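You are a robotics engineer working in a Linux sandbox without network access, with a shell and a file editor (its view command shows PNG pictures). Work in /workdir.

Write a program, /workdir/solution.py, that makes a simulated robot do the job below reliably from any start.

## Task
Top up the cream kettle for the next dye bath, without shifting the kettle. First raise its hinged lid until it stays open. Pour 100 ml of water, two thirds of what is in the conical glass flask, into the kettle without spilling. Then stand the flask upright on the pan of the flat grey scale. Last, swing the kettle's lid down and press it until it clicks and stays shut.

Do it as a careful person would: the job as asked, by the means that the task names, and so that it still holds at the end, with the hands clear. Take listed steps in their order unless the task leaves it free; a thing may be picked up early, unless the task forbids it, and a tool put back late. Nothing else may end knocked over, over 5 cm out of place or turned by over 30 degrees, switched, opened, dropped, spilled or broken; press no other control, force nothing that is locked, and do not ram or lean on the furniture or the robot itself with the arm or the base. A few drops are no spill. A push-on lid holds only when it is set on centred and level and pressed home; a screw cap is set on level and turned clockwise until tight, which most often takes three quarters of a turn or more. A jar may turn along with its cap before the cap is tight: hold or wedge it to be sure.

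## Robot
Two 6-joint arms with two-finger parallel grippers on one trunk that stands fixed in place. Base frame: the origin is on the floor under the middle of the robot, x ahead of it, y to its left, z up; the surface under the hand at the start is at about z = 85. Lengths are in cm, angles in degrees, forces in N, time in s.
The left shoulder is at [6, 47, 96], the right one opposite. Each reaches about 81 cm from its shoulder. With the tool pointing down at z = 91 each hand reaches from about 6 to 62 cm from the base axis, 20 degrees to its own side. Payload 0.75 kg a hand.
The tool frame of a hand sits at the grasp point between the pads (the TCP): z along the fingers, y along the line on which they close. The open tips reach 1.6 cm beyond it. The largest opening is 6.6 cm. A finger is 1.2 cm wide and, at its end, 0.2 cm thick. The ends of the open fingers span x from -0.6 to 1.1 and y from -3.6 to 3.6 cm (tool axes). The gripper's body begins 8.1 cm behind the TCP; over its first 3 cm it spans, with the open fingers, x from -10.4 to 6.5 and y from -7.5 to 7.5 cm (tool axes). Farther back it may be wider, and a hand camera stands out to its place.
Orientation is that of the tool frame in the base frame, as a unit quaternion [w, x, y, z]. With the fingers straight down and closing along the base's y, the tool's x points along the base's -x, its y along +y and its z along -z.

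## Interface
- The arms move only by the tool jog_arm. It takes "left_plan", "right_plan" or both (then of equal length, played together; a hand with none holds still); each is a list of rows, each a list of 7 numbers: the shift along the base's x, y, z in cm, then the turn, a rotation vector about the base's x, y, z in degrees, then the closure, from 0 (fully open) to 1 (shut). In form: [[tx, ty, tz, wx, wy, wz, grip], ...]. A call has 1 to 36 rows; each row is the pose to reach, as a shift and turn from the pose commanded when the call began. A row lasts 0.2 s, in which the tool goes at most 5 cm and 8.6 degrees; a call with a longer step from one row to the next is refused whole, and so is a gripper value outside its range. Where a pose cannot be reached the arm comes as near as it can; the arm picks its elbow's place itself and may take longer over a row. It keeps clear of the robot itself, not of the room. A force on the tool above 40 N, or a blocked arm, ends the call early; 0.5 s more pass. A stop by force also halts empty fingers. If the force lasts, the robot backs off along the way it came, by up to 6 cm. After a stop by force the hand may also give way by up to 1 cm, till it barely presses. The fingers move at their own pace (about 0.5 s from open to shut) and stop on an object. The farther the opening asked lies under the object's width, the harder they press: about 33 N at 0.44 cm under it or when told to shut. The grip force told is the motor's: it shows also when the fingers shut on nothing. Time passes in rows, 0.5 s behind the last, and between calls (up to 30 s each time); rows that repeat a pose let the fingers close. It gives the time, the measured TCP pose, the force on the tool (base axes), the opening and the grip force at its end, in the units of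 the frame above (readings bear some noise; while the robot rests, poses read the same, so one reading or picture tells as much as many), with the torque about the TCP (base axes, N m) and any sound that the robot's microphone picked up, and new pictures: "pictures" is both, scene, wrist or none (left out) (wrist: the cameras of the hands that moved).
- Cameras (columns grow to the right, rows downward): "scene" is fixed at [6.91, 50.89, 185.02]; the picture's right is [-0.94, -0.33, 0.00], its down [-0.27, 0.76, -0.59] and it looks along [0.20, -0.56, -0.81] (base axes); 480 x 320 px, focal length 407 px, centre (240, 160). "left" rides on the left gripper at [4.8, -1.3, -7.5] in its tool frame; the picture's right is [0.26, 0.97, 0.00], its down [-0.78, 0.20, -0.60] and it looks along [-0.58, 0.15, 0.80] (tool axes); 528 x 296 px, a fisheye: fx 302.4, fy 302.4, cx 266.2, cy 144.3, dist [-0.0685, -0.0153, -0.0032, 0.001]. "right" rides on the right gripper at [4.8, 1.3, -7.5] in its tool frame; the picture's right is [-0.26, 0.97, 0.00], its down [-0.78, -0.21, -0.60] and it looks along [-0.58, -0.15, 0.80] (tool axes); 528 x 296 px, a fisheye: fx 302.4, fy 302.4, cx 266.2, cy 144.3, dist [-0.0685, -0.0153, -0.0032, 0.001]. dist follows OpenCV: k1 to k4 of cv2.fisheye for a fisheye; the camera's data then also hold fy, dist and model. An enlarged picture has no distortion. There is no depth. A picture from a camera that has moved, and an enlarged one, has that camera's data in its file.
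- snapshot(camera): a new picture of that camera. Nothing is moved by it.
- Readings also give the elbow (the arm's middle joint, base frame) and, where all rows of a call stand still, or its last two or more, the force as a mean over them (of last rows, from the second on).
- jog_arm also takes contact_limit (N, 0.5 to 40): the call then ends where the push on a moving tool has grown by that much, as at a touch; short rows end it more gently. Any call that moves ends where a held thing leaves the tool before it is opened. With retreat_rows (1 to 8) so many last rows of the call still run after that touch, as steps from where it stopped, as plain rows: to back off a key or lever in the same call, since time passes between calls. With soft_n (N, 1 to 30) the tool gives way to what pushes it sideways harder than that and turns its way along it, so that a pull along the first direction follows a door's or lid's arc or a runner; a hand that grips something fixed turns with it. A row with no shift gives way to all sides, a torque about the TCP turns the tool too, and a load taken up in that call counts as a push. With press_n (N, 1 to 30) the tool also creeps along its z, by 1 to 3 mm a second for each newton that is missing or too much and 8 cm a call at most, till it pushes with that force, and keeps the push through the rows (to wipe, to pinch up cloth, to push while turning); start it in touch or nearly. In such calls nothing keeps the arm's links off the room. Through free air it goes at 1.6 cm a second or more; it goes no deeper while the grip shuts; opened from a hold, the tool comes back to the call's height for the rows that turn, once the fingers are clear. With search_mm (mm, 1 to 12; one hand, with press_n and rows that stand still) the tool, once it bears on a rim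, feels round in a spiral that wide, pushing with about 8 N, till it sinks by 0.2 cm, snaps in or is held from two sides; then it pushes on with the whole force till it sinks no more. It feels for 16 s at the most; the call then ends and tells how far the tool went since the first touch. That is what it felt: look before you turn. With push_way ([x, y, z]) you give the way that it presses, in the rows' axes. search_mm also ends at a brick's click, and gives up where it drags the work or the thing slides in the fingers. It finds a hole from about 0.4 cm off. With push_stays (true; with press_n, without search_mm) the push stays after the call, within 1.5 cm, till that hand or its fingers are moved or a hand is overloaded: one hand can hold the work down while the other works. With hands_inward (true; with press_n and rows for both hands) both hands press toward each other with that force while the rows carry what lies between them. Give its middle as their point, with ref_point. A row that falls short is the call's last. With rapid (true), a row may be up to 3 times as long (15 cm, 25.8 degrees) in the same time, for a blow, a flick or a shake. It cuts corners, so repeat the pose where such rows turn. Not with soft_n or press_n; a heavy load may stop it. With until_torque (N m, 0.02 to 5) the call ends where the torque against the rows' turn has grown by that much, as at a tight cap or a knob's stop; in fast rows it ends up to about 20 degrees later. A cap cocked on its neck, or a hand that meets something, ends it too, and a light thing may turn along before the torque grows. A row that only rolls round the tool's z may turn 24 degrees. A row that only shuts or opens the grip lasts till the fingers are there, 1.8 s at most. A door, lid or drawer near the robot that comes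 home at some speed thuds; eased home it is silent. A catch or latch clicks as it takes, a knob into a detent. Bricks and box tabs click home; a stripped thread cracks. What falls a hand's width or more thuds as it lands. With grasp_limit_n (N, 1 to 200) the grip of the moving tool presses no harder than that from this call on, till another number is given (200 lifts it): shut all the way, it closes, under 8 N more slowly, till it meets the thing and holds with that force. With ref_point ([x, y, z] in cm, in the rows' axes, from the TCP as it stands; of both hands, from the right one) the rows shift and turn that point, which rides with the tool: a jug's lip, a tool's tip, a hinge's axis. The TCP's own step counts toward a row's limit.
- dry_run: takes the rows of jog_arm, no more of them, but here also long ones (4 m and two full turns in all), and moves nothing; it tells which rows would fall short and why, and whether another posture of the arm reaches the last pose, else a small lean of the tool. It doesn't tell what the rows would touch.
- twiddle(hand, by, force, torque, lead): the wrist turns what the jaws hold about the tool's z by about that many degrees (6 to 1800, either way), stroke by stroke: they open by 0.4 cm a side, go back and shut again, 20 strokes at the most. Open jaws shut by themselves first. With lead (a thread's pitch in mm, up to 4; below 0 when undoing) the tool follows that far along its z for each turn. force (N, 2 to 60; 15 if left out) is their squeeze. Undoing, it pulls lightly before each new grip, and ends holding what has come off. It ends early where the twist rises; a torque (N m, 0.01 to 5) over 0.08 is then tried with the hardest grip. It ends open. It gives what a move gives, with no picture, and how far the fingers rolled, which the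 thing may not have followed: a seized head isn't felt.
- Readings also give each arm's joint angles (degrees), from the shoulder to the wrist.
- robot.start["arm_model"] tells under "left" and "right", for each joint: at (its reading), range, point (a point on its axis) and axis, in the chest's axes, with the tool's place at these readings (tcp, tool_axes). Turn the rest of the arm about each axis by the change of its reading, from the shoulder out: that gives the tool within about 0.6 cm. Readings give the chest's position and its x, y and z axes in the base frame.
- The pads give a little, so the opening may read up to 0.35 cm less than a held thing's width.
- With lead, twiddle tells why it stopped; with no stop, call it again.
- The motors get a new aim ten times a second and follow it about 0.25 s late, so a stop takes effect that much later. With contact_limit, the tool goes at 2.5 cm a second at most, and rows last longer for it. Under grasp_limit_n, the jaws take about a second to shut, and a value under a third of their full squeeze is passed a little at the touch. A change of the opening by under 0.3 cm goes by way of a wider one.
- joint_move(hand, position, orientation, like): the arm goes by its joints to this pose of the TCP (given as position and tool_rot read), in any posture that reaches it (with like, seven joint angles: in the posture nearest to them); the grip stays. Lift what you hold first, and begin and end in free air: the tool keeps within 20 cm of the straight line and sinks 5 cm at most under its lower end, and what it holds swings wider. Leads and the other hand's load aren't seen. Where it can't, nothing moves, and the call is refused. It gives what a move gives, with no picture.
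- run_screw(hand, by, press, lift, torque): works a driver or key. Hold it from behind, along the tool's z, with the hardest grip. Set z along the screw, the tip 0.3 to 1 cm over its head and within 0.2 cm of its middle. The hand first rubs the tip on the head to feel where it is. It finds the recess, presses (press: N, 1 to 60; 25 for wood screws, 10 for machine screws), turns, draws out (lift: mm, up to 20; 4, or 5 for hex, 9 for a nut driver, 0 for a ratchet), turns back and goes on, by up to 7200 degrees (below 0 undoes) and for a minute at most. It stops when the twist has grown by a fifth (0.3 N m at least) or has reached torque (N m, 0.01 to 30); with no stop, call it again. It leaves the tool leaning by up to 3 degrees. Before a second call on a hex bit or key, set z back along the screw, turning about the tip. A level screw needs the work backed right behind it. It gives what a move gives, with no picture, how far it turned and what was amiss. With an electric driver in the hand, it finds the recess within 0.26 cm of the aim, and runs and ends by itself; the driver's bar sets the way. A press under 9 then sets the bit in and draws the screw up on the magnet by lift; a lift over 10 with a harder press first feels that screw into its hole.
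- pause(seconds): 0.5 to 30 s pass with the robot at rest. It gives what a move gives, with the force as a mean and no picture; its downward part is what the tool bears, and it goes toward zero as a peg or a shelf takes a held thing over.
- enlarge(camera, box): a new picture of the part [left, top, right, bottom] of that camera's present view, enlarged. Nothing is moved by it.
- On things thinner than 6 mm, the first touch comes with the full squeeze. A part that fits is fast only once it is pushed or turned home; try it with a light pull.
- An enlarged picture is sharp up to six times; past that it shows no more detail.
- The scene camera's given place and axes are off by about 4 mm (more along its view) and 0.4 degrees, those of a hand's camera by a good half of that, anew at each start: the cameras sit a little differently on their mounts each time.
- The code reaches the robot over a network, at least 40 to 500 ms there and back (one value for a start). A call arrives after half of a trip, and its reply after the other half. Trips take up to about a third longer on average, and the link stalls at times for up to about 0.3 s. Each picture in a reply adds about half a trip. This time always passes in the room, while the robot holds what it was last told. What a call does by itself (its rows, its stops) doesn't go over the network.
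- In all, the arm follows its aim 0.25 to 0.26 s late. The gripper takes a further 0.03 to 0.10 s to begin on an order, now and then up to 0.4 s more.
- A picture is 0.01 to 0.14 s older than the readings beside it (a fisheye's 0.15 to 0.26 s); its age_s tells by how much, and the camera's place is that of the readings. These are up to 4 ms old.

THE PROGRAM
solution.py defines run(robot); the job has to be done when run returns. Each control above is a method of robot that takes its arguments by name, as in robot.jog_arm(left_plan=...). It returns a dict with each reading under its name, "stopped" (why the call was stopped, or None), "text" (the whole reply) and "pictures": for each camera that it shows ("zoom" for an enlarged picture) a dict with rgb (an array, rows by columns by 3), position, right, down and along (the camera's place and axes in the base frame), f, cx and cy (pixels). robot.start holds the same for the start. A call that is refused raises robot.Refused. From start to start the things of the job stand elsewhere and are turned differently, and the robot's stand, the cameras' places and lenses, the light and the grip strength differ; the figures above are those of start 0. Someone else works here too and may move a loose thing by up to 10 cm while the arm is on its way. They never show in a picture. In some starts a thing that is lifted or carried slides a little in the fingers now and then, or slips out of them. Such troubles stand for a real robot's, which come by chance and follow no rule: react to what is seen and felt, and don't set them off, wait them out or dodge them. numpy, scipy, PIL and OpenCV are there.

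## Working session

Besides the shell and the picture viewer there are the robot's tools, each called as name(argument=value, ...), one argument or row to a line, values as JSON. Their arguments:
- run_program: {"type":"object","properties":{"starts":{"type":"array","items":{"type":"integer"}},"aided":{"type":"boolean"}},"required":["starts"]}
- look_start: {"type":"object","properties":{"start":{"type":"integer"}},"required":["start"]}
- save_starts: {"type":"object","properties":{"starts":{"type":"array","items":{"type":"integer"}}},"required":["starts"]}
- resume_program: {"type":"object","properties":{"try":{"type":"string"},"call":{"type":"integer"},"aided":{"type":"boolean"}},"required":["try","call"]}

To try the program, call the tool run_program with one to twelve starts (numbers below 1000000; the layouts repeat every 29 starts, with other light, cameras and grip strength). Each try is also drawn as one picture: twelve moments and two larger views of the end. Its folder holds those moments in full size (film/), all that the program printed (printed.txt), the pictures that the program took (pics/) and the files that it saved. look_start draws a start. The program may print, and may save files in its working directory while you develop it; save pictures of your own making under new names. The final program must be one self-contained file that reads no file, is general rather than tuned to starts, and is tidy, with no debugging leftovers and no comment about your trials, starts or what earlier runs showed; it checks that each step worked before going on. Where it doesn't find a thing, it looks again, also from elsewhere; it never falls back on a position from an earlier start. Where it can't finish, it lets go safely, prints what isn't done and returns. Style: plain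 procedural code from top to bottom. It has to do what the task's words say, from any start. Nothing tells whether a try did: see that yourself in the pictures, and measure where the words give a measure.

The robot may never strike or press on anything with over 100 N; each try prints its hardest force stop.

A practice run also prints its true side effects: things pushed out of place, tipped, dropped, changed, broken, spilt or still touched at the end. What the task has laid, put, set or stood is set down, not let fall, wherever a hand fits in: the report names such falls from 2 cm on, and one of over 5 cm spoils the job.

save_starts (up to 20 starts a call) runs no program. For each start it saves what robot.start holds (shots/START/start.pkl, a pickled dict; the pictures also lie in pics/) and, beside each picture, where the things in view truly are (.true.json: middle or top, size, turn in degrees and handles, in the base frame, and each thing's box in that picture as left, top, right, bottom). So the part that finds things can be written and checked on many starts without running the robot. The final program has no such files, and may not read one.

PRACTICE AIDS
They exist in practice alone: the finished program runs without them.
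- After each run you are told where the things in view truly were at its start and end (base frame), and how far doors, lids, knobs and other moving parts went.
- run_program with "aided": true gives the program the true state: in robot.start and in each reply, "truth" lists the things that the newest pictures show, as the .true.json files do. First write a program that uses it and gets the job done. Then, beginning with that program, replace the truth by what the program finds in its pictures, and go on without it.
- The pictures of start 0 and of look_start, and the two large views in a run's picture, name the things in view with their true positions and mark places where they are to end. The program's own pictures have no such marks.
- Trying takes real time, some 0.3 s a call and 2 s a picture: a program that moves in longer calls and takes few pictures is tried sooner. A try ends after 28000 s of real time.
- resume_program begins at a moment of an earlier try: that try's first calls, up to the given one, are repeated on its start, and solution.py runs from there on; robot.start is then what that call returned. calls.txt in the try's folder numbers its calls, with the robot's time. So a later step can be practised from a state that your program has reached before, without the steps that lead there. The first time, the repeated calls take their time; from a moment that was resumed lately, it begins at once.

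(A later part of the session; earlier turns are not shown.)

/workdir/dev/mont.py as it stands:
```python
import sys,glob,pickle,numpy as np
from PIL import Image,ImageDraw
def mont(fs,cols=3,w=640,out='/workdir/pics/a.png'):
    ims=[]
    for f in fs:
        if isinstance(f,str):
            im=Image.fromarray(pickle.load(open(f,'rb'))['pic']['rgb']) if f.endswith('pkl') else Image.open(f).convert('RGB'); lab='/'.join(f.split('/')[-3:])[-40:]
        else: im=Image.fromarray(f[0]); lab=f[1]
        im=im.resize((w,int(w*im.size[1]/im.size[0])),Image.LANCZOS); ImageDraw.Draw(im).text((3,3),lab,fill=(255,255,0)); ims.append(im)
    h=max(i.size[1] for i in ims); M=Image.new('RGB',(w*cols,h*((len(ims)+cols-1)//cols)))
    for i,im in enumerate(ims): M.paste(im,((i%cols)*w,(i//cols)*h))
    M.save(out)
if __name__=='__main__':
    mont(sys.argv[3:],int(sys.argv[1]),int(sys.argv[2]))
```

run_program(
  starts=[0,2,3,12,13,16],
  aided=true,
)

```text
start 0: the program ran to its end; ended at 91 s after 73 calls; force stops 0; side effects: none; picture: runs/023_start0/film.png
truly, at the start (base frame, cm): kettle lid middle [38.3, 14.6, 104.9], turned to -0.0 degrees (shut 0.0, open 82.0); conical flask middle [32.4, -34.5, 92.2], turned 39.0 degrees; kettle middle [35.8, 15.9, 94.8], turned 154.0 degrees; yarn scale pan top [45.8, -10.0, 86.8], turned -90.0 degrees; wad of wool waste middle [29.5, -45.5, 85.7], turned 10.0 degrees; wad of wool waste middle [35.0, -48.5, 85.7], turned -40.0 degrees; wad of wool waste middle [41.0, -46.5, 85.7], turned -90.0 degrees; kettle switch middle [37.9, 25.6, 87.2], turned to -0.0 degrees (shut 0.0, open 14.0); empty paper tube middle [50.0, -59.0, 86.4], turned 90.0 degrees; lint roller middle [60.2, -29.9, 87.6],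 turned 0.0 degrees; yarn scale tare button middle [35.4, -15.5, 86.9], slid to -0.0 (shut 0.0, open 0.2); threaded madder yarn cop middle [70.0, -54.0, 101.8], turned -90.0 degrees
truly, at the end (base frame, cm): kettle lid middle [38.0, 14.7, 104.9], turned to -0.0 degrees (shut 0.0, open 82.0); conical flask middle [32.4, -34.5, 92.2], turned 39.0 degrees; kettle middle [35.6, 16.1, 94.8], turned 153.0 degrees; yarn scale pan top [45.8, -10.0, 86.8], turned -90.0 degrees; wad of wool waste middle [29.5, -45.5, 85.7], turned 10.0 degrees; wad of wool waste middle [35.0, -48.5, 85.7], turned -40.0 degrees; wad of wool waste middle [41.0, -46.5, 85.7], turned -90.0 degrees; empty paper tube middle [50.0, -59.0, 86.4], turned 90.0 degrees; lint roller middle [60.2, -29.9, 87.6], turned 0.0 degrees; kettle switch middle [37.8, 25.7, 87.2], turned to 0.0 degrees (shut 0.0, open 14.0); yarn scale tare button middle [35.4, -15.5, 86.9], slid to -0.0 (shut 0.0, open 0.2); threaded madder yarn cop middle [70.0, -54.0, 101.8], turned -90.0 degrees
truly, parts that move: kettle lid turns from 0 (shut) to 82 (open) degrees: -0 at the start, -0 to 82 on the way, -0 at the end; kettle switch turns from 0 (shut) to 14 (open) degrees: -0 at the start, -0 to -0 on the way, 0 at the end; yarn scale tare button slides from 0 (shut) to 2 (open) mm: -0 at the start, -0 to -0 on the way, -0 at the end
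Done: about 0 ml poured, the flask on the scale, the lid shut.

start 2: the program ran to its end; ended at 111 s after 98 calls; force stops 0; side effects: none; picture: runs/023_start2/film.png
truly, at the start (base frame, cm): kettle lid middle [47.5, 14.4, 104.9], turned to -0.0 degrees (shut 0.0, open 82.0); conical flask middle [36.8, -32.0, 92.2], turned 67.0 degrees; kettle middle [48.6, 11.8, 94.8], turned -65.0 degrees; yarn scale pan top [50.8, -15.0, 86.8], turned -90.0 degrees; wad of wool waste middle [34.5, -50.5, 85.7], turned 10.0 degrees; wad of wool waste middle [40.0, -53.5, 85.7], turned -40.0 degrees; wad of wool waste middle [46.0, -51.5, 85.7], turned -90.0 degrees; yarn scale tare button middle [40.4, -20.5, 86.9], slid to -0.0 (shut 0.0, open 0.2); empty paper tube middle [55.0, -64.0, 86.4], turned 90.0 degrees; lint roller middle [65.2, -34.9, 87.6], turned 0.0 degrees
truly, at the end (base frame, cm): kettle lid middle [47.4, 14.2, 104.9], turned to -0.0 degrees (shut 0.0, open 82.0); conical flask middle [36.8, -32.0, 92.2], turned 67.0 degrees; kettle middle [48.5, 11.7, 94.8], turned -65.0 degrees; yarn scale pan top [50.8, -15.0, 86.8], turned -90.0 degrees; wad of wool waste middle [34.5, -50.5, 85.7], turned 10.0 degrees; wad of wool waste middle [40.0, -53.5, 85.7], turned -40.0 degrees; wad of wool waste middle [46.0, -51.5, 85.7], turned -90.0 degrees
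truly, parts that move: kettle lid turns from 0 (shut) to 82 (open) degrees: -0 at the start, -0 to 82 on the way, -0 at the end; yarn scale tare button slides from 0 (shut) to 2 (open) mm: -0 at the start, -0 to -0 on the way, -0 at the end; kettle switch turns from 0 (shut) to 14 (open) degrees: -0 at the start, -0 to -0 on the way, 0 at the end; lint roller drum turns from 0 (shut) to 360 (open) degrees: -0 at the start, -0 to -0 on the way, -0 at the end; stapler arm turns from 0 (shut) to 9 (open) degrees: -0 at the start, -0 to -0 on the way, -0 at the end
Done: about 0 ml poured, the flask on the scale, the lid shut.

start 3: the program ran to its end; ended at 194 s after 149 calls; force stops 0; side effects: none; picture: runs/023_start3/film.png
truly, at the start (base frame, cm): kettle lid middle [38.0, 11.5, 104.9], turned to -0.0 degrees (shut 0.0, open 82.0); conical flask middle [28.9, -35.0, 92.2], turned 40.0 degrees; kettle middle [38.9, 14.2, 94.8], turned 72.0 degrees; yarn scale pan top [45.8, -15.0, 86.8], turned -90.0 degrees; wad of wool waste middle [29.5, -50.5, 85.7], turned 10.0 degrees; wad of wool waste middle [35.0, -53.5, 85.7], turned -40.0 degrees; wad of wool waste middle [41.0, -51.5, 85.7], turned -90.0 degrees; empty paper tube middle [50.0, -64.0, 86.4], turned 90.0 degrees; yarn scale tare button middle [35.4, -20.5, 86.9], slid to -0.0 (shut 0.0, open 0.2); lint roller middle [60.2, -34.9, 87.6], turned 0.0 degrees; threaded madder yarn cop middle [70.0, -59.0, 101.8], turned -90.0 degrees; rust yarn cop middle [53.5, 72.5, 87.6], turned 83.0 degrees
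truly, at the end (base frame, cm): kettle lid middle [38.0, 11.5, 104.9], turned to -0.0 degrees (shut 0.0, open 82.0); conical flask middle [28.9, -35.0, 92.2], turned 40.0 degrees; kettle middle [38.9, 14.2, 94.8], turned 72.0 degrees; yarn scale pan top [45.8, -15.0, 86.8], turned -90.0 degrees; wad of wool waste middle [29.5, -50.5, 85.7], turned 10.0 degrees; wad of wool waste middle [35.0, -53.5, 85.7], turned -40.0 degrees; kettle switch middle [48.8, 13.5, 87.2], turned to 0.0 degrees (shut 0.0, open 14.0); wad of wool waste middle [41.0, -51.5, 85.7], turned -90.0 degrees; navy yarn ball middle [60.6, 22.6, 87.3], turned -173.0 degrees; empty paper tube middle [50.0, -64.0, 86.4], turned 90.0 degrees; yarn scale tare button middle [35.4, -20.5, 86.9], slid to -0.0 (shut 0.0, open 0.2); lint roller middle [60.2, -34.9, 87.6], turned 0.0 degrees; threaded madder yarn cop middle [70.0, -59.0, 101.8], turned -90.0 degrees; silver marl yarn cop middle [73.7, 23.2, 91.9], turned 83.0 degrees
truly, parts that move: kettle lid turns from 0 (shut) to 82 (open) degrees: -0 at the start, -0 to 76.2 on the way, -0 at the end; yarn scale tare button slides from 0 (shut) to 2 (open) mm: -0 at the start, -0 to -0 on the way, -0 at the end; kettle switch turns from 0 (shut) to 14 (open) degrees: -0 at the start, -0 to -0 on the way, 0 at the end
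Stopped: the knob of the lid could not be pinched. Not done: shutting the lid.

start 12: the program ran to its end; ended at 115 s after 90 calls; force stops 0; side effects: none; picture: runs/023_start12/film.png
truly, at the start (base frame, cm): kettle lid middle [31.9, 16.5, 104.9], turned to -0.0 degrees (shut 0.0, open 82.0); conical flask middle [34.0, -38.5, 92.2], turned 151.0 degrees; kettle middle [32.7, 13.8, 94.8], turned -74.0 degrees; yarn scale pan top [45.8, -15.0, 86.8], turned -90.0 degrees; wad of wool waste middle [29.5, -50.5, 85.7], turned 10.0 degrees; wad of wool waste middle [35.0, -53.5, 85.7], turned -40.0 degrees; wad of wool waste middle [41.0, -51.5, 85.7], turned -90.0 degrees; empty paper tube middle [50.0, -64.0, 86.4], turned 90.0 degrees; yarn scale tare button middle [35.4, -20.5, 86.9], slid to -0.0 (shut 0.0, open 0.2); lint roller middle [60.2, -34.9, 87.6], turned 0.0 degrees; threaded madder yarn cop middle [70.0, -59.0, 101.8], turned -90.0 degrees; rust yarn cop middle [53.5, 72.5, 87.6], turned 83.0 degrees
truly, at the end (base frame, cm): kettle lid middle [31.9, 16.5, 104.9], turned to -0.0 degrees (shut 0.0, open 82.0); conical flask middle [34.0, -38.5, 92.2], turned 151.0 degrees; kettle middle [32.7, 13.8, 94.8], turned -74.0 degrees; yarn scale pan top [45.8, -15.0, 86.8], turned -90.0 degrees; wad of wool waste middle [29.5, -50.5, 85.7], turned 10.0 degrees; wad of wool waste middle [35.0, -53.5, 85.7], turned -40.0 degrees; wad of wool waste middle [41.0, -51.5, 85.7], turned -90.0 degrees; empty paper tube middle [50.0, -64.0, 86.4], turned 90.0 degrees; yarn scale tare button middle [35.4, -20.5, 86.9], slid to -0.0 (shut 0.0, open 0.2); lint roller middle [60.2, -34.9, 87.6], turned 0.0 degrees; threaded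 madder yarn cop middle [70.0, -59.0, 101.8], turned -90.0 degrees
truly, parts that move: kettle lid turns from 0 (shut) to 82 (open) degrees: -0 at the start, -0 to 82 on the way, -0 at the end; yarn scale tare button slides from 0 (shut) to 2 (open) mm: -0 at the start, -0 to -0 on the way, -0 at the end; kettle switch turns from 0 (shut) to 14 (open) degrees: -0 at the start, -0 to -0 on the way, 0 at the end
Done: about 0 ml poured, the flask on the scale, the lid shut.

start 13: the program ran to its end; ended at 122 s after 84 calls; force stops 0; side effects: none; picture: runs/023_start13/film.png
truly, at the start (base frame, cm): kettle lid middle [37.5, 16.1, 104.9], turned to -0.0 degrees (shut 0.0, open 82.0); conical flask middle [33.1, -39.3, 92.2], turned -171.0 degrees; kettle middle [35.4, 14.2, 94.8], turned -136.0 degrees; yarn scale pan top [45.8, -15.0, 86.8], turned -90.0 degrees; wad of wool waste middle [29.5, -50.5, 85.7], turned 10.0 degrees; wad of wool waste middle [35.0, -53.5, 85.7], turned -40.0 degrees; wad of wool waste middle [41.0, -51.5, 85.7], turned -90.0 degrees; empty paper tube middle [50.0, -64.0, 86.4], turned 90.0 degrees; yarn scale tare button middle [35.4, -20.5, 86.9], slid to -0.0 (shut 0.0, open 0.2); lint roller middle [60.2, -34.9, 87.6], turned 0.0 degrees; kettle switch middle [27.0, 19.5, 87.2], turned to -0.0 degrees (shut 0.0, open 14.0); rust yarn cop middle [53.5, 72.5, 87.6], turned 83.0 degrees; threaded madder yarn cop middle [70.0, -59.0, 101.8], turned -90.0 degrees
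truly, at the end (base frame, cm): kettle lid middle [37.2, 16.1, 104.9], turned to -0.0 degrees (shut 0.0, open 82.0); conical flask middle [33.1, -39.3, 92.2], turned -171.0 degrees; kettle middle [35.1, 14.2, 94.8], turned -137.0 degrees; yarn scale pan top [45.8, -15.0, 86.8], turned -90.0 degrees; wad of wool waste middle [29.5, -50.5, 85.7], turned 10.0 degrees; wad of wool waste middle [35.0, -53.5, 85.7], turned -40.0 degrees; wad of wool waste middle [41.0, -51.5, 85.7], turned -90.0 degrees; empty paper tube middle [50.0, -64.0, 86.4], turned 90.0 degrees; yarn scale tare button middle [35.4, -20.5, 86.9], slid to -0.0 (shut 0.0, open 0.2); lint roller middle [60.2, -34.9, 87.6], turned 0.0 degrees; threaded madder yarn cop middle [70.0, -59.0, 101.8], turned -90.0 degrees
truly, parts that move: kettle lid turns from 0 (shut) to 82 (open) degrees: -0 at the start, -0 to 82 on the way, -0 at the end; yarn scale tare button slides from 0 (shut) to 2 (open) mm: -0 at the start, -0 to -0 on the way, -0 at the end; kettle switch turns from 0 (shut) to 14 (open) degrees: -0 at the start, -0 to -0 on the way, 0 at the end
Done: about 0 ml poured, the flask on the scale, the lid shut.

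start 16: the program ran to its end; ended at 90 s after 84 calls; force stops 0; side effects: none; picture: runs/023_start16/film.png
truly, at the start (base frame, cm): kettle lid middle [36.5, 12.1, 104.9], turned to -0.0 degrees (shut 0.0, open 82.0); conical flask middle [36.5, -35.3, 92.2], turned -171.0 degrees; kettle middle [37.6, 9.5, 94.8], turned -65.0 degrees; yarn scale pan top [45.8, -15.0, 86.8], turned -90.0 degrees; wad of wool waste middle [29.5, -50.5, 85.7], turned 10.0 degrees; wad of wool waste middle [35.0, -53.5, 85.7], turned -40.0 degrees; wad of wool waste middle [41.0, -51.5, 85.7], turned -90.0 degrees; empty paper tube middle [50.0, -64.0, 86.4], turned 90.0 degrees; yarn scale tare button middle [35.4, -20.5, 86.9], slid to -0.0 (shut 0.0, open 0.2); lint roller middle [60.2, -34.9, 87.6], turned 0.0 degrees; threaded madder yarn cop middle [70.0, -59.0, 101.8], turned -90.0 degrees; rust yarn cop middle [53.5, 72.5, 87.6], turned 83.0 degrees
truly, at the end (base frame, cm): kettle lid middle [36.5, 11.9, 104.9], turned to -0.0 degrees (shut 0.0, open 82.0); conical flask middle [36.5, -35.3, 92.2], turned -171.0 degrees; kettle middle [37.7, 9.4, 94.8], turned -64.0 degrees; yarn scale pan top [45.8, -15.0, 86.8], turned -90.0 degrees; wad of wool waste middle [35.0, -53.5, 85.7], turned -40.0 degrees; wad of wool waste middle [29.5, -50.5, 85.7], turned 10.0 degrees; wad of wool waste middle [41.0, -51.5, 85.7], turned -90.0 degrees; threaded madder yarn cop middle [70.0, -59.0, 101.8], turned -90.0 degrees; lint roller middle [60.2, -34.9, 87.6], turned 0.0 degrees; empty paper tube middle [50.0, -64.0, 86.4], turned 90.0 degrees; rust yarn cop middle [53.5, 72.5, 87.6], turned 83.0 degrees
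truly, parts that move: kettle lid turns from 0 (shut) to 82 (open) degrees: -0 at the start, -0 to 82 on the way, -0 at the end; yarn scale tare button slides from 0 (shut) to 2 (open) mm: -0 at the start, -0 to -0 on the way, -0 at the end; kettle switch turns from 0 (shut) to 14 (open) degrees: -0 at the start, -0 to -0 on the way, 0 at the end; lint roller drum turns from 0 (shut) to 360 (open) degrees: -0 at the start, -0 to -0 on the way, -0 at the end
Done: about 0 ml poured, the flask on the scale, the lid shut.
```

```bash
cd /workdir/runs && for s in 0 2 3 12 13 16; do echo == $s; grep -E 'HELD|BACK|<< swing|<< pinch|<< let_go|click|thud|<< open_lid|<< shut' 023_start$s/log.txt | sed -e "s/, 'flask.*//" | cut -c1-170; done
```

```text
== 0
[37.2] << pinch_knob [-0.05192736 -0.04625185 -0.1154243 ] {'lid': -0.0, 'kettle': [38.3, 14.7, 154.0]
[43.4] << swing  {'lid': 79.2, 'kettle': [38.3, 14.7, 154.0]
[44.6] HELD 80 79.0 82.0 {'lid': 79.6, 'kettle': [38.2, 14.6, 153.0]
[48.5] << let_go_of_knob  {'lid': 82.0, 'kettle': [38.2, 14.6, 153.0]
[49.7] BACK 87.0 83.0 {'lid': 82.0, 'kettle': [38.2, 14.6, 153.0]
[56.7] << open_lid  {'lid': 82.0, 'kettle': [38.2, 14.6, 153.0]
[70.5] << pinch_knob [-0.01181171 -0.01456546 -0.05048665] {'lid': 80.1, 'kettle': [38.1, 14.8, 153.0]
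[76.6] << swing  {'lid': 3.4, 'kettle': [38.1, 14.8, 153.0]
[77.8] HELD 5 2.0 10.0 {'lid': 3.3, 'kettle': [38.1, 14.8, 153.0]
[80.2]  call 63 jog_arm left 3 q [-21, 26, 84, -72, 81, -70] F [-13.7, 7.6, -0.5] w 2.33 9.6  heard: click
[83.2] << let_go_of_knob  {'lid': -0.0, 'kettle': [38.1, 14.8, 153.0]
[84.3] BACK 0.0 0.0 {'lid': -0.0, 'kettle': [38.1, 14.8, 153.0]
[91.1] << shut_lid  {'lid': -0.0, 'kettle': [38.1, 14.8, 153.0]
== 2
[40.5] << pinch_knob [-0.06085256  0.01806006  0.02042838] {'lid': -0.0, 'kettle': [47.4, 14.3, -65.0]
[46.6] << swing  {'lid': 79.7, 'kettle': [47.4, 14.4, -65.0]
[47.7] HELD 80 81.0 83.0 {'lid': 80.1, 'kettle': [47.4, 14.3, -65.0]
[51.6] << let_go_of_knob  {'lid': 82.0, 'kettle': [47.4, 14.3, -65.0]
[52.8] BACK 84.0 85.0 {'lid': 82.0, 'kettle': [47.4, 14.3, -65.0]
[61.3] << open_lid  {'lid': 82.0, 'kettle': [47.4, 14.3, -65.0]
[90.7] << pinch_knob [ 0.01908591 -0.28379815  0.04049395] {'lid': 79.0, 'kettle': [47.5, 14.3, -66.0]
[96.6] << swing  {'lid': 1.2, 'kettle': [47.3, 14.1, -65.0]
[97.7] HELD 5 0.0 1.0 {'lid': 1.0, 'kettle': [47.3, 14.2, -65.0]
[99.8]  call 87 jog_arm right 2 q [65, 61, 27, -64, 32, -116] F [-9.2, -23.9, 1.0] w 2.31 9.3  heard: click
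[102.7] << let_go_of_knob  {'lid': -0.0, 'kettle': [47.3, 14.2, -65.0]
[103.9] BACK 0.0 -1.0 {'lid': -0.0, 'kettle': [47.3, 14.2, -65.0]
[111.1] << shut_lid  {'lid': -0.0, 'kettle': [47.3, 14.2, -65.0]
== 3
[54.4] << pinch_knob [-0.37295621 -0.1353995   0.01814129] {'lid': 0.0, 'kettle': [38.0, 11.5, 72.0]
[60.7] << swing  {'lid': 75.9, 'kettle': [38.0, 11.5, 72.0]
[62.0] HELD 80 74.0 78.0 {'lid': 76.1, 'kettle': [38.0, 11.5, 72.0]
[66.5] << let_go_of_knob  {'lid': 76.2, 'kettle': [38.0, 11.5, 72.0]
[67.9] BACK 75.0 78.0 {'lid': 76.2, 'kettle': [38.0, 11.5, 72.0]
[75.0] << open_lid  {'lid': 76.2, 'kettle': [38.0, 11.5, 72.0]
[89.3]  call 67 jog_arm left 3 q [-44, -8, 109, 41, 14, 42] F [-5.9, 7.1, -6.0] w 0.0 10.6  heard: click
[89.3] << pinch_knob None {'lid': -0.0, 'kettle': [38.0, 11.5, 72.0]
[92.5] << let_go_of_knob  {'lid': -0.0, 'kettle': [38.0, 11.5, 72.0]
[93.8] BACK -1.0 -1.0 {'lid': -0.0, 'kettle': [38.0, 11.5, 72.0]
[108.8] << pinch_knob None {'lid': -0.0, 'kettle': [38.0, 11.5, 72.0]
[112.2] << let_go_of_knob  {'lid': -0.0, 'kettle': [38.0, 11.5, 72.0]
[113.6] BACK 0.0 -1.0 {'lid': -0.0, 'kettle': [38.0, 11.5, 72.0]
[126.5] << pinch_knob None {'lid': -0.0, 'kettle': [38.0, 11.5, 72.0]
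[129.6] << let_go_of_knob  {'lid': -0.0, 'kettle': [38.0, 11.5, 72.0]
[130.9] BACK 0.0 -1.0 {'lid': -0.0, 'kettle': [38.0, 11.5, 72.0]
[147.0] << pinch_knob None {'lid': -0.0, 'kettle': [38.0, 11.5, 72.0]
[150.3] << let_go_of_knob  {'lid': -0.0, 'kettle': [38.0, 11.5, 72.0]
[151.6] BACK 1.0 -1.0 {'lid': -0.0, 'kettle': [38.0, 11.5, 72.0]
[167.6] << pinch_knob None {'lid': -0.0, 'kettle': [38.0, 11.5, 72.0]
[170.9] << let_go_of_knob  {'lid': -0.0, 'kettle': [38.0, 11.5, 72.0]
[172.2] BACK 0.0 -1.0 {'lid': -0.0, 'kettle': [38.0, 11.5, 72.0]
[187.0] << pinch_knob None {'lid': -0.0, 'kettle': [38.0, 11.5, 72.0]
[190.2] << let_go_of_knob  {'lid': -0.0, 'kettle': [38.0, 11.5, 72.0]
[191.5] BACK None -1.0 {'lid': -0.0, 'kettle': [38.0, 11.5, 72.0]
== 12
[47.4] << pinch_knob [-0.1629143  -0.06100412  0.03899253] {'lid': 0.2, 'kettle': [31.9, 16.5, -74.0]
[53.5] << swing  {'lid': 78.6, 'kettle': [31.9, 16.5, -74.0]
[54.8] HELD 80 80.0 85.0 {'lid': 78.9, 'kettle': [31.9, 16.5, -74.0]
[60.1] << let_go_of_knob  {'lid': 82.0, 'kettle': [31.9, 16.5, -74.0]
[61.3] BACK 84.0 84.0 {'lid': 82.0, 'kettle': [31.9, 16.5, -74.0]
[72.2] << open_lid  {'lid': 82.0, 'kettle': [31.9, 16.5, -74.0]
[89.6] << pinch_knob [ 0.03411488 -0.00930025 -0.00868852] {'lid': 81.9, 'kettle': [31.9, 16.5, -74.0]
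[95.5] << swing  {'lid': 5.3, 'kettle': [31.9, 16.5, -74.0]
[96.8] HELD 5 1.0 10.0 {'lid': 5.2, 'kettle': [31.9, 16.5, -74.0]
[99.4]  call 78 jog_arm left 3 q [-80, 9, 109, 78, 80, -116] F [-0.4, -13.0, -0.8] w 2.32 9.0  heard: click
[102.8] << let_go_of_knob  {'lid': -0.0, 'kettle': [31.9, 16.5, -74.0]
[104.0] BACK -1.0 1.0 {'lid': -0.0, 'kettle': [31.9, 16.5, -74.0]
[114.7] << shut_lid  {'lid': -0.0, 'kettle': [31.9, 16.5, -74.0]
== 13
[49.6] << pinch_knob [-0.02378993  0.02910732  0.0118274 ] {'lid': 0.0, 'kettle': [37.4, 16.1, -136.0]
[55.9] << swing  {'lid': 79.3, 'kettle': [37.3, 16.1, -137.0]
[57.2] HELD 80 79.0 -1.0 {'lid': 79.8, 'kettle': [37.3, 16.1, -137.0]
[61.9] << let_go_of_knob  {'lid': 82.0, 'kettle': [37.3, 16.1, -137.0]
[63.3] BACK 83.0 79.0 {'lid': 82.0, 'kettle': [37.3, 16.1, -137.0]
[76.2] << open_lid  {'lid': 82.0, 'kettle': [37.3, 16.1, -137.0]
[97.1] << pinch_knob [-0.24906191  0.03506304 -0.14454366] {'lid': 81.4, 'kettle': [37.2, 16.1, -137.0]
[103.2] << swing  {'lid': 4.2, 'kettle': [37.2, 16.1, -138.0]
[104.5] HELD 5 35.0 3.0 {'lid': 3.8, 'kettle': [37.2, 16.1, -138.0]
[107.5]  call 73 jog_arm left 3 q [-54, -3, 119, 99, 27, -112] F [7.0, -10.7, -0.3] w 2.33 8.3  heard: click
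[110.9] << let_go_of_knob  {'lid': -0.0, 'kettle': [37.1, 16.1, -137.0]
[112.2] BACK -1.0 -1.0 {'lid': -0.0, 'kettle': [37.1, 16.1, -137.0]
[121.3] << shut_lid  {'lid': -0.0, 'kettle': [37.1, 16.1, -137.0]
== 16
[35.8] << pinch_knob [0.01883873 0.00073998 0.10652942] {'lid': -0.0, 'kettle': [36.4, 12.1, -65.0]
[41.8] << swing  {'lid': 78.8, 'kettle': [36.4, 12.1, -64.0]
[42.9] HELD 80 80.0 81.0 {'lid': 79.1, 'kettle': [36.4, 12.1, -64.0]
[46.1] << let_go_of_knob  {'lid': 82.0, 'kettle': [36.4, 12.1, -65.0]
[47.2] BACK 85.0 83.0 {'lid': 82.0, 'kettle': [36.4, 12.1, -65.0]
[54.3] << open_lid  {'lid': 82.0, 'kettle': [36.4, 12.1, -65.0]
[69.9] << pinch_knob [ 0.14188511 -0.50771387  0.1206219 ] {'lid': 80.2, 'kettle': [36.3, 12.0, -65.0]
[75.7] << swing  {'lid': 4.7, 'kettle': [36.5, 11.9, -64.0]
[76.7] HELD 5 6.0 10.0 {'lid': 4.6, 'kettle': [36.5, 11.9, -64.0]
[78.6]  call 74 jog_arm right 3 q [78, 48, 50, -80, 51, -90] F [-3.6, -23.1, 1.1] w 2.33 9.5  heard: click
[82.0] << let_go_of_knob  {'lid': -0.0, 'kettle': [36.5, 11.9, -64.0]
[83.0] BACK 1.0 0.0 {'lid': -0.0, 'kettle': [36.5, 11.9, -64.0]
[89.5] << shut_lid  {'lid': -0.0, 'kettle': [36.5, 11.9, -64.0]
```

```bash
cd /workdir/runs/023_start3 && grep -n -B2 -A12 -E '<< pinch_knob \[' log.txt | cut -c1-200; grep -E 'remember' log.txt | cut -c1-260 | head -12; grep -E ' fit ' log.txt | head -24 | tr '\n' ';'; ls k0*
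```

```text
73-[50.6]  fit 15 left 22.1 q 0.57
74-[54.4]  call 45 jog_arm left 3 q [-72, 21, 90, 73, 69, 72] F [2.0, -10.5, -0.2] w 2.32 8.4  
75:[54.4] << pinch_knob [-0.37295621 -0.1353995   0.01814129] {'lid': 0.0, 'kettle': [38.0, 11.5, 72.0], 'flask': [28.9, -35.0, 92.2, 0.0], 'scale': [44.0, -15.0, 0.0]}
76-[54.4] << take_knob  {'lid': 0.0, 'kettle': [38.0, 11.5, 72.0], 'flask': [28.9, -35.0, 92.2, 0.0], 'scale': [44.0, -15.0, 0.0]}
77-[54.4] >> swing
78-[60.7]  call 46 jog_arm left 27 q [-46, -8, 109, 46, 16, 39] F [6.8, -10.1, 3.4] w 2.32 8.1  
79-[60.7]   drive miss [-0.01, -0.06, 0.12, 0.21, 0.45, 0.45] dq [26.2, -28.6, 18.6, -27.2, -52.9, -33.0] lag [0.59, -1.57, -0.06, -1.37, -0.84, 1.11]
80-[60.7] << swing  {'lid': 75.9, 'kettle': [38.0, 11.5, 72.0], 'flask': [28.9, -35.0, 92.2, 0.0], 'scale': [44.0, -15.0, 0.0]}
81-[62.0]  call 47 pause right 0 q [0, -8, 80, 0, 109, 0] F [1.2, 0.4, -1.1] w 6.61 0.1  
82-[62.0] >> lid_angle
83-[62.0]  fit 16 left 14.0 q 0.0
84-[62.0] << lid_angle 74.0 {'lid': 76.0, 'kettle': [38.0, 11.5, 72.0], 'flask': [28.9, -35.0, 92.2, 0.0], 'scale': [44.0, -15.0, 0.0]}
85-[62.0] >> lid_angle
86-[62.0]  fit 17 scene 14.0 q 0.67
87-[62.0] << lid_angle 78.0 {'lid': 76.1, 'kettle': [38.0, 11.5, 72.0], 'flask': [28.9, -35.0, 92.2, 0.0], 'scale': [44.0, -15.0, 0.0]}
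[0.0]  remember kettle [38.08, 10.95, 71.89] scene [-0.0, -0.0, 0.23, -0.07, 0.03, 0.0] misfit [0.2] [38.0, 11.5, 72.0]
[0.0]  remember flask [29.11, -35.29, -0.61] scene [0.0, 0.0, 0.08, 0.04, 0.04, -0.0] misfit [1.2, 1.4] [28.9, -35.0, 92.2, 0.0]
[0.0]  remember scale [44.56, -14.99, -0.15] scene [0.0, -0.0, -0.03, 0.13, -0.02, 0.0] misfit [2.2, 0.8, 1.3] [44.0, -15.0, 0.0]
[8.5]  remember kettle [38.22, 11.44, 71.87] left [0.0, -0.02, 0.01, -0.02, -0.02, 0.01, -1.07, 1.3, -0.39, 4.21, 0.67, 1.02] misfit [2.2, 0.8, 1.3, 0.3] [38.0, 11.5, 72.0]
[15.9]  remember kettle [37.65, 11.51, 72.16] left [-0.06, -0.01, 0.08, -0.09, -0.07, 0.0, -1.68, 0.12, 0.38, 4.54, 0.37, 0.29] misfit [2.3, 0.7, 1.4, 0.8, 1.9] [38.0, 11.5, 72.0]
[21.8]  remember kettle [37.68, 11.56, 72.11] left [-0.09, 0.05, 0.12, -0.13, -0.0, -0.0, -1.55, 0.43, -0.04, 4.59, 0.67, 0.35] misfit [2.3, 0.7, 1.3, 1.5, 2.0, 1.8] [38.0, 11.5, 72.0]
[27.2]  remember kettle [37.75, 11.53, 72.09] left [-0.18, -0.04, 0.17, -0.01, -0.05, 0.01, -1.51, 0.56, -0.21, 4.62, 0.94, 0.27] misfit [2.2, 0.7, 1.3, 2.0, 2.3, 1.5, 1.1] [38.0, 11.5, 72.0]
[39.1]  remember kettle [37.76, 11.51, 72.09] left [-0.19, -0.06, 0.23, -0.03, -0.06, 0.01, -1.49, 0.48, -0.17, 4.63, 0.91, 0.17] misfit [2.2, 0.7, 1.3, 2.0, 2.4, 1.6, 1.0, 1.5] [38.0, 11.5, 72.0]
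[80.4]  remember kettle [37.8, 11.49, 72.08] left [-0.2, 0.0, 0.25, -0.05, -0.03, 0.01, -1.42, 0.45, -0.2, 4.6, 0.87, 0.21] misfit [2.2, 0.7, 1.3, 1.9, 2.7, 2.1, 1.3, 1.6, 4.1] [38.0, 11.5, 72.0]
[99.0]  remember kettle [37.81, 11.48, 72.08] left [-0.2, 0.03, 0.25, -0.04, -0.01, 0.01, -1.4, 0.43, -0.21, 4.6, 0.86, 0.25] misfit [2.2, 0.7, 1.3, 1.9, 2.9, 2.4, 1.6, 1.9, 3.5, 1.6] [38.0, 11.5, 72.0]
[118.9]  remember kettle [37.81, 11.46, 72.1] left [-0.2, 0.07, 0.25, -0.01, -0.0, 0.0, -1.39, 0.41, -0.2, 4.58, 0.84, 0.26] misfit [2.2, 0.7, 1.3, 1.9, 3.2, 2.8, 1.9, 2.0, 3.1, 1.1, 3.9] [38.0, 11.5, 72.0]
[136.1]  remember kettle [37.79, 11.47, 72.1] left [-0.18, 0.06, 0.25, -0.02, -0.02, 0.0, -1.39, 0.44, -0.21, 4.58, 0.86, 0.25] misfit [2.2, 0.7, 1.3, 2.0, 3.1, 3.0, 1.7, 2.2, 3.0, 1.3, 4.2, 2.0] [38.0, 11.5, 72.0]
[0.0]  fit 1 scene 14.0 q 0.63;[0.0]  fit 2 scene 6.0 q 0.6;[0.0]  fit 3 scene 1.8 q 0.78;[8.5]  fit 4 scene 14.0 q 0.62;[8.5]  fit 5 left 14.0 q 0.62;[15.9]  fit 6 scene 14.0 q 0.62;[15.9]  fit 7 left 14.0 q 0.61;[21.8]  fit 8 scene 14.0 q 0.62;[21.8]  fit 9 left 14.0 q 0.6;[27.2]  fit 10 scene 14.0 q 0.62;[27.2]  fit 11 left 14.0 q 0.6;[39.1]  fit 12 left 14.0 q 0.57;[43.3]  fit 13 left 22.1 q 0.56;[48.0]  fit 14 left 22.1 q 0.55;[50.6]  fit 15 left 22.1 q 0.57;[62.0]  fit 16 left 14.0 q 0.0;[62.0]  fit 17 scene 14.0 q 0.67;[67.9]  fit 18 left 14.0 q 0.0;[67.9]  fit 19 scene 14.0 q 0.67;[71.1]  fit 20 scene 14.0 q 0.67;[80.4]  fit 21 left 14.0 q 0.41;[84.8]  fit 22 left 22.1 q 0.17;[93.8]  fit 23 left 14.0 q 0.0;[93.8]  fit 24 scene 14.0 q 0.71;k001_scene.pkl
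k002_scene.pkl
k003_scene.pkl
k004_scene.pkl
k005_scene.pkl
k006_scene.pkl
k009_scene.pkl
k010_left.pkl
k014_scene.pkl
k015_left.pkl
k019_scene.pkl
k020_left.pkl
k024_scene.pkl
k025_left.pkl
k032_left.pkl
k036_left.pkl
k041_left.pkl
k044_left.pkl
k048_left.pkl
k049_scene.pkl
k053_left.pkl
k054_scene.pkl
k056_scene.pkl
k062_left.pkl
k066_left.pkl
k071_left.pkl
k072_scene.pkl
k073_scene.pkl
k076_left.pkl
k081_left.pkl
k086_left.pkl
k087_scene.pkl
k088_scene.pkl
k091_left.pkl
k094_left.pkl
k099_left.pkl
```

```bash
cd /workdir && R=runs/023_start; python3 dev/mont.py 3 620 ${R}3/f015_left.jpg ${R}3/k048_left.pkl ${R}3/k053_left.pkl ${R}3/f021_left.jpg ${R}3/f022_left.jpg ${R}3/f020_scene.jpg $(for s in 0 2 12 13 16; do n=$(grep -B12 -m1 'HELD' ${R}$s/log.txt | grep pause | awk '{print $3+1}' | tail -1); ls ${R}$s/k$(printf %03d $n)_*.pkl; done)
```

```text
(no output)
```

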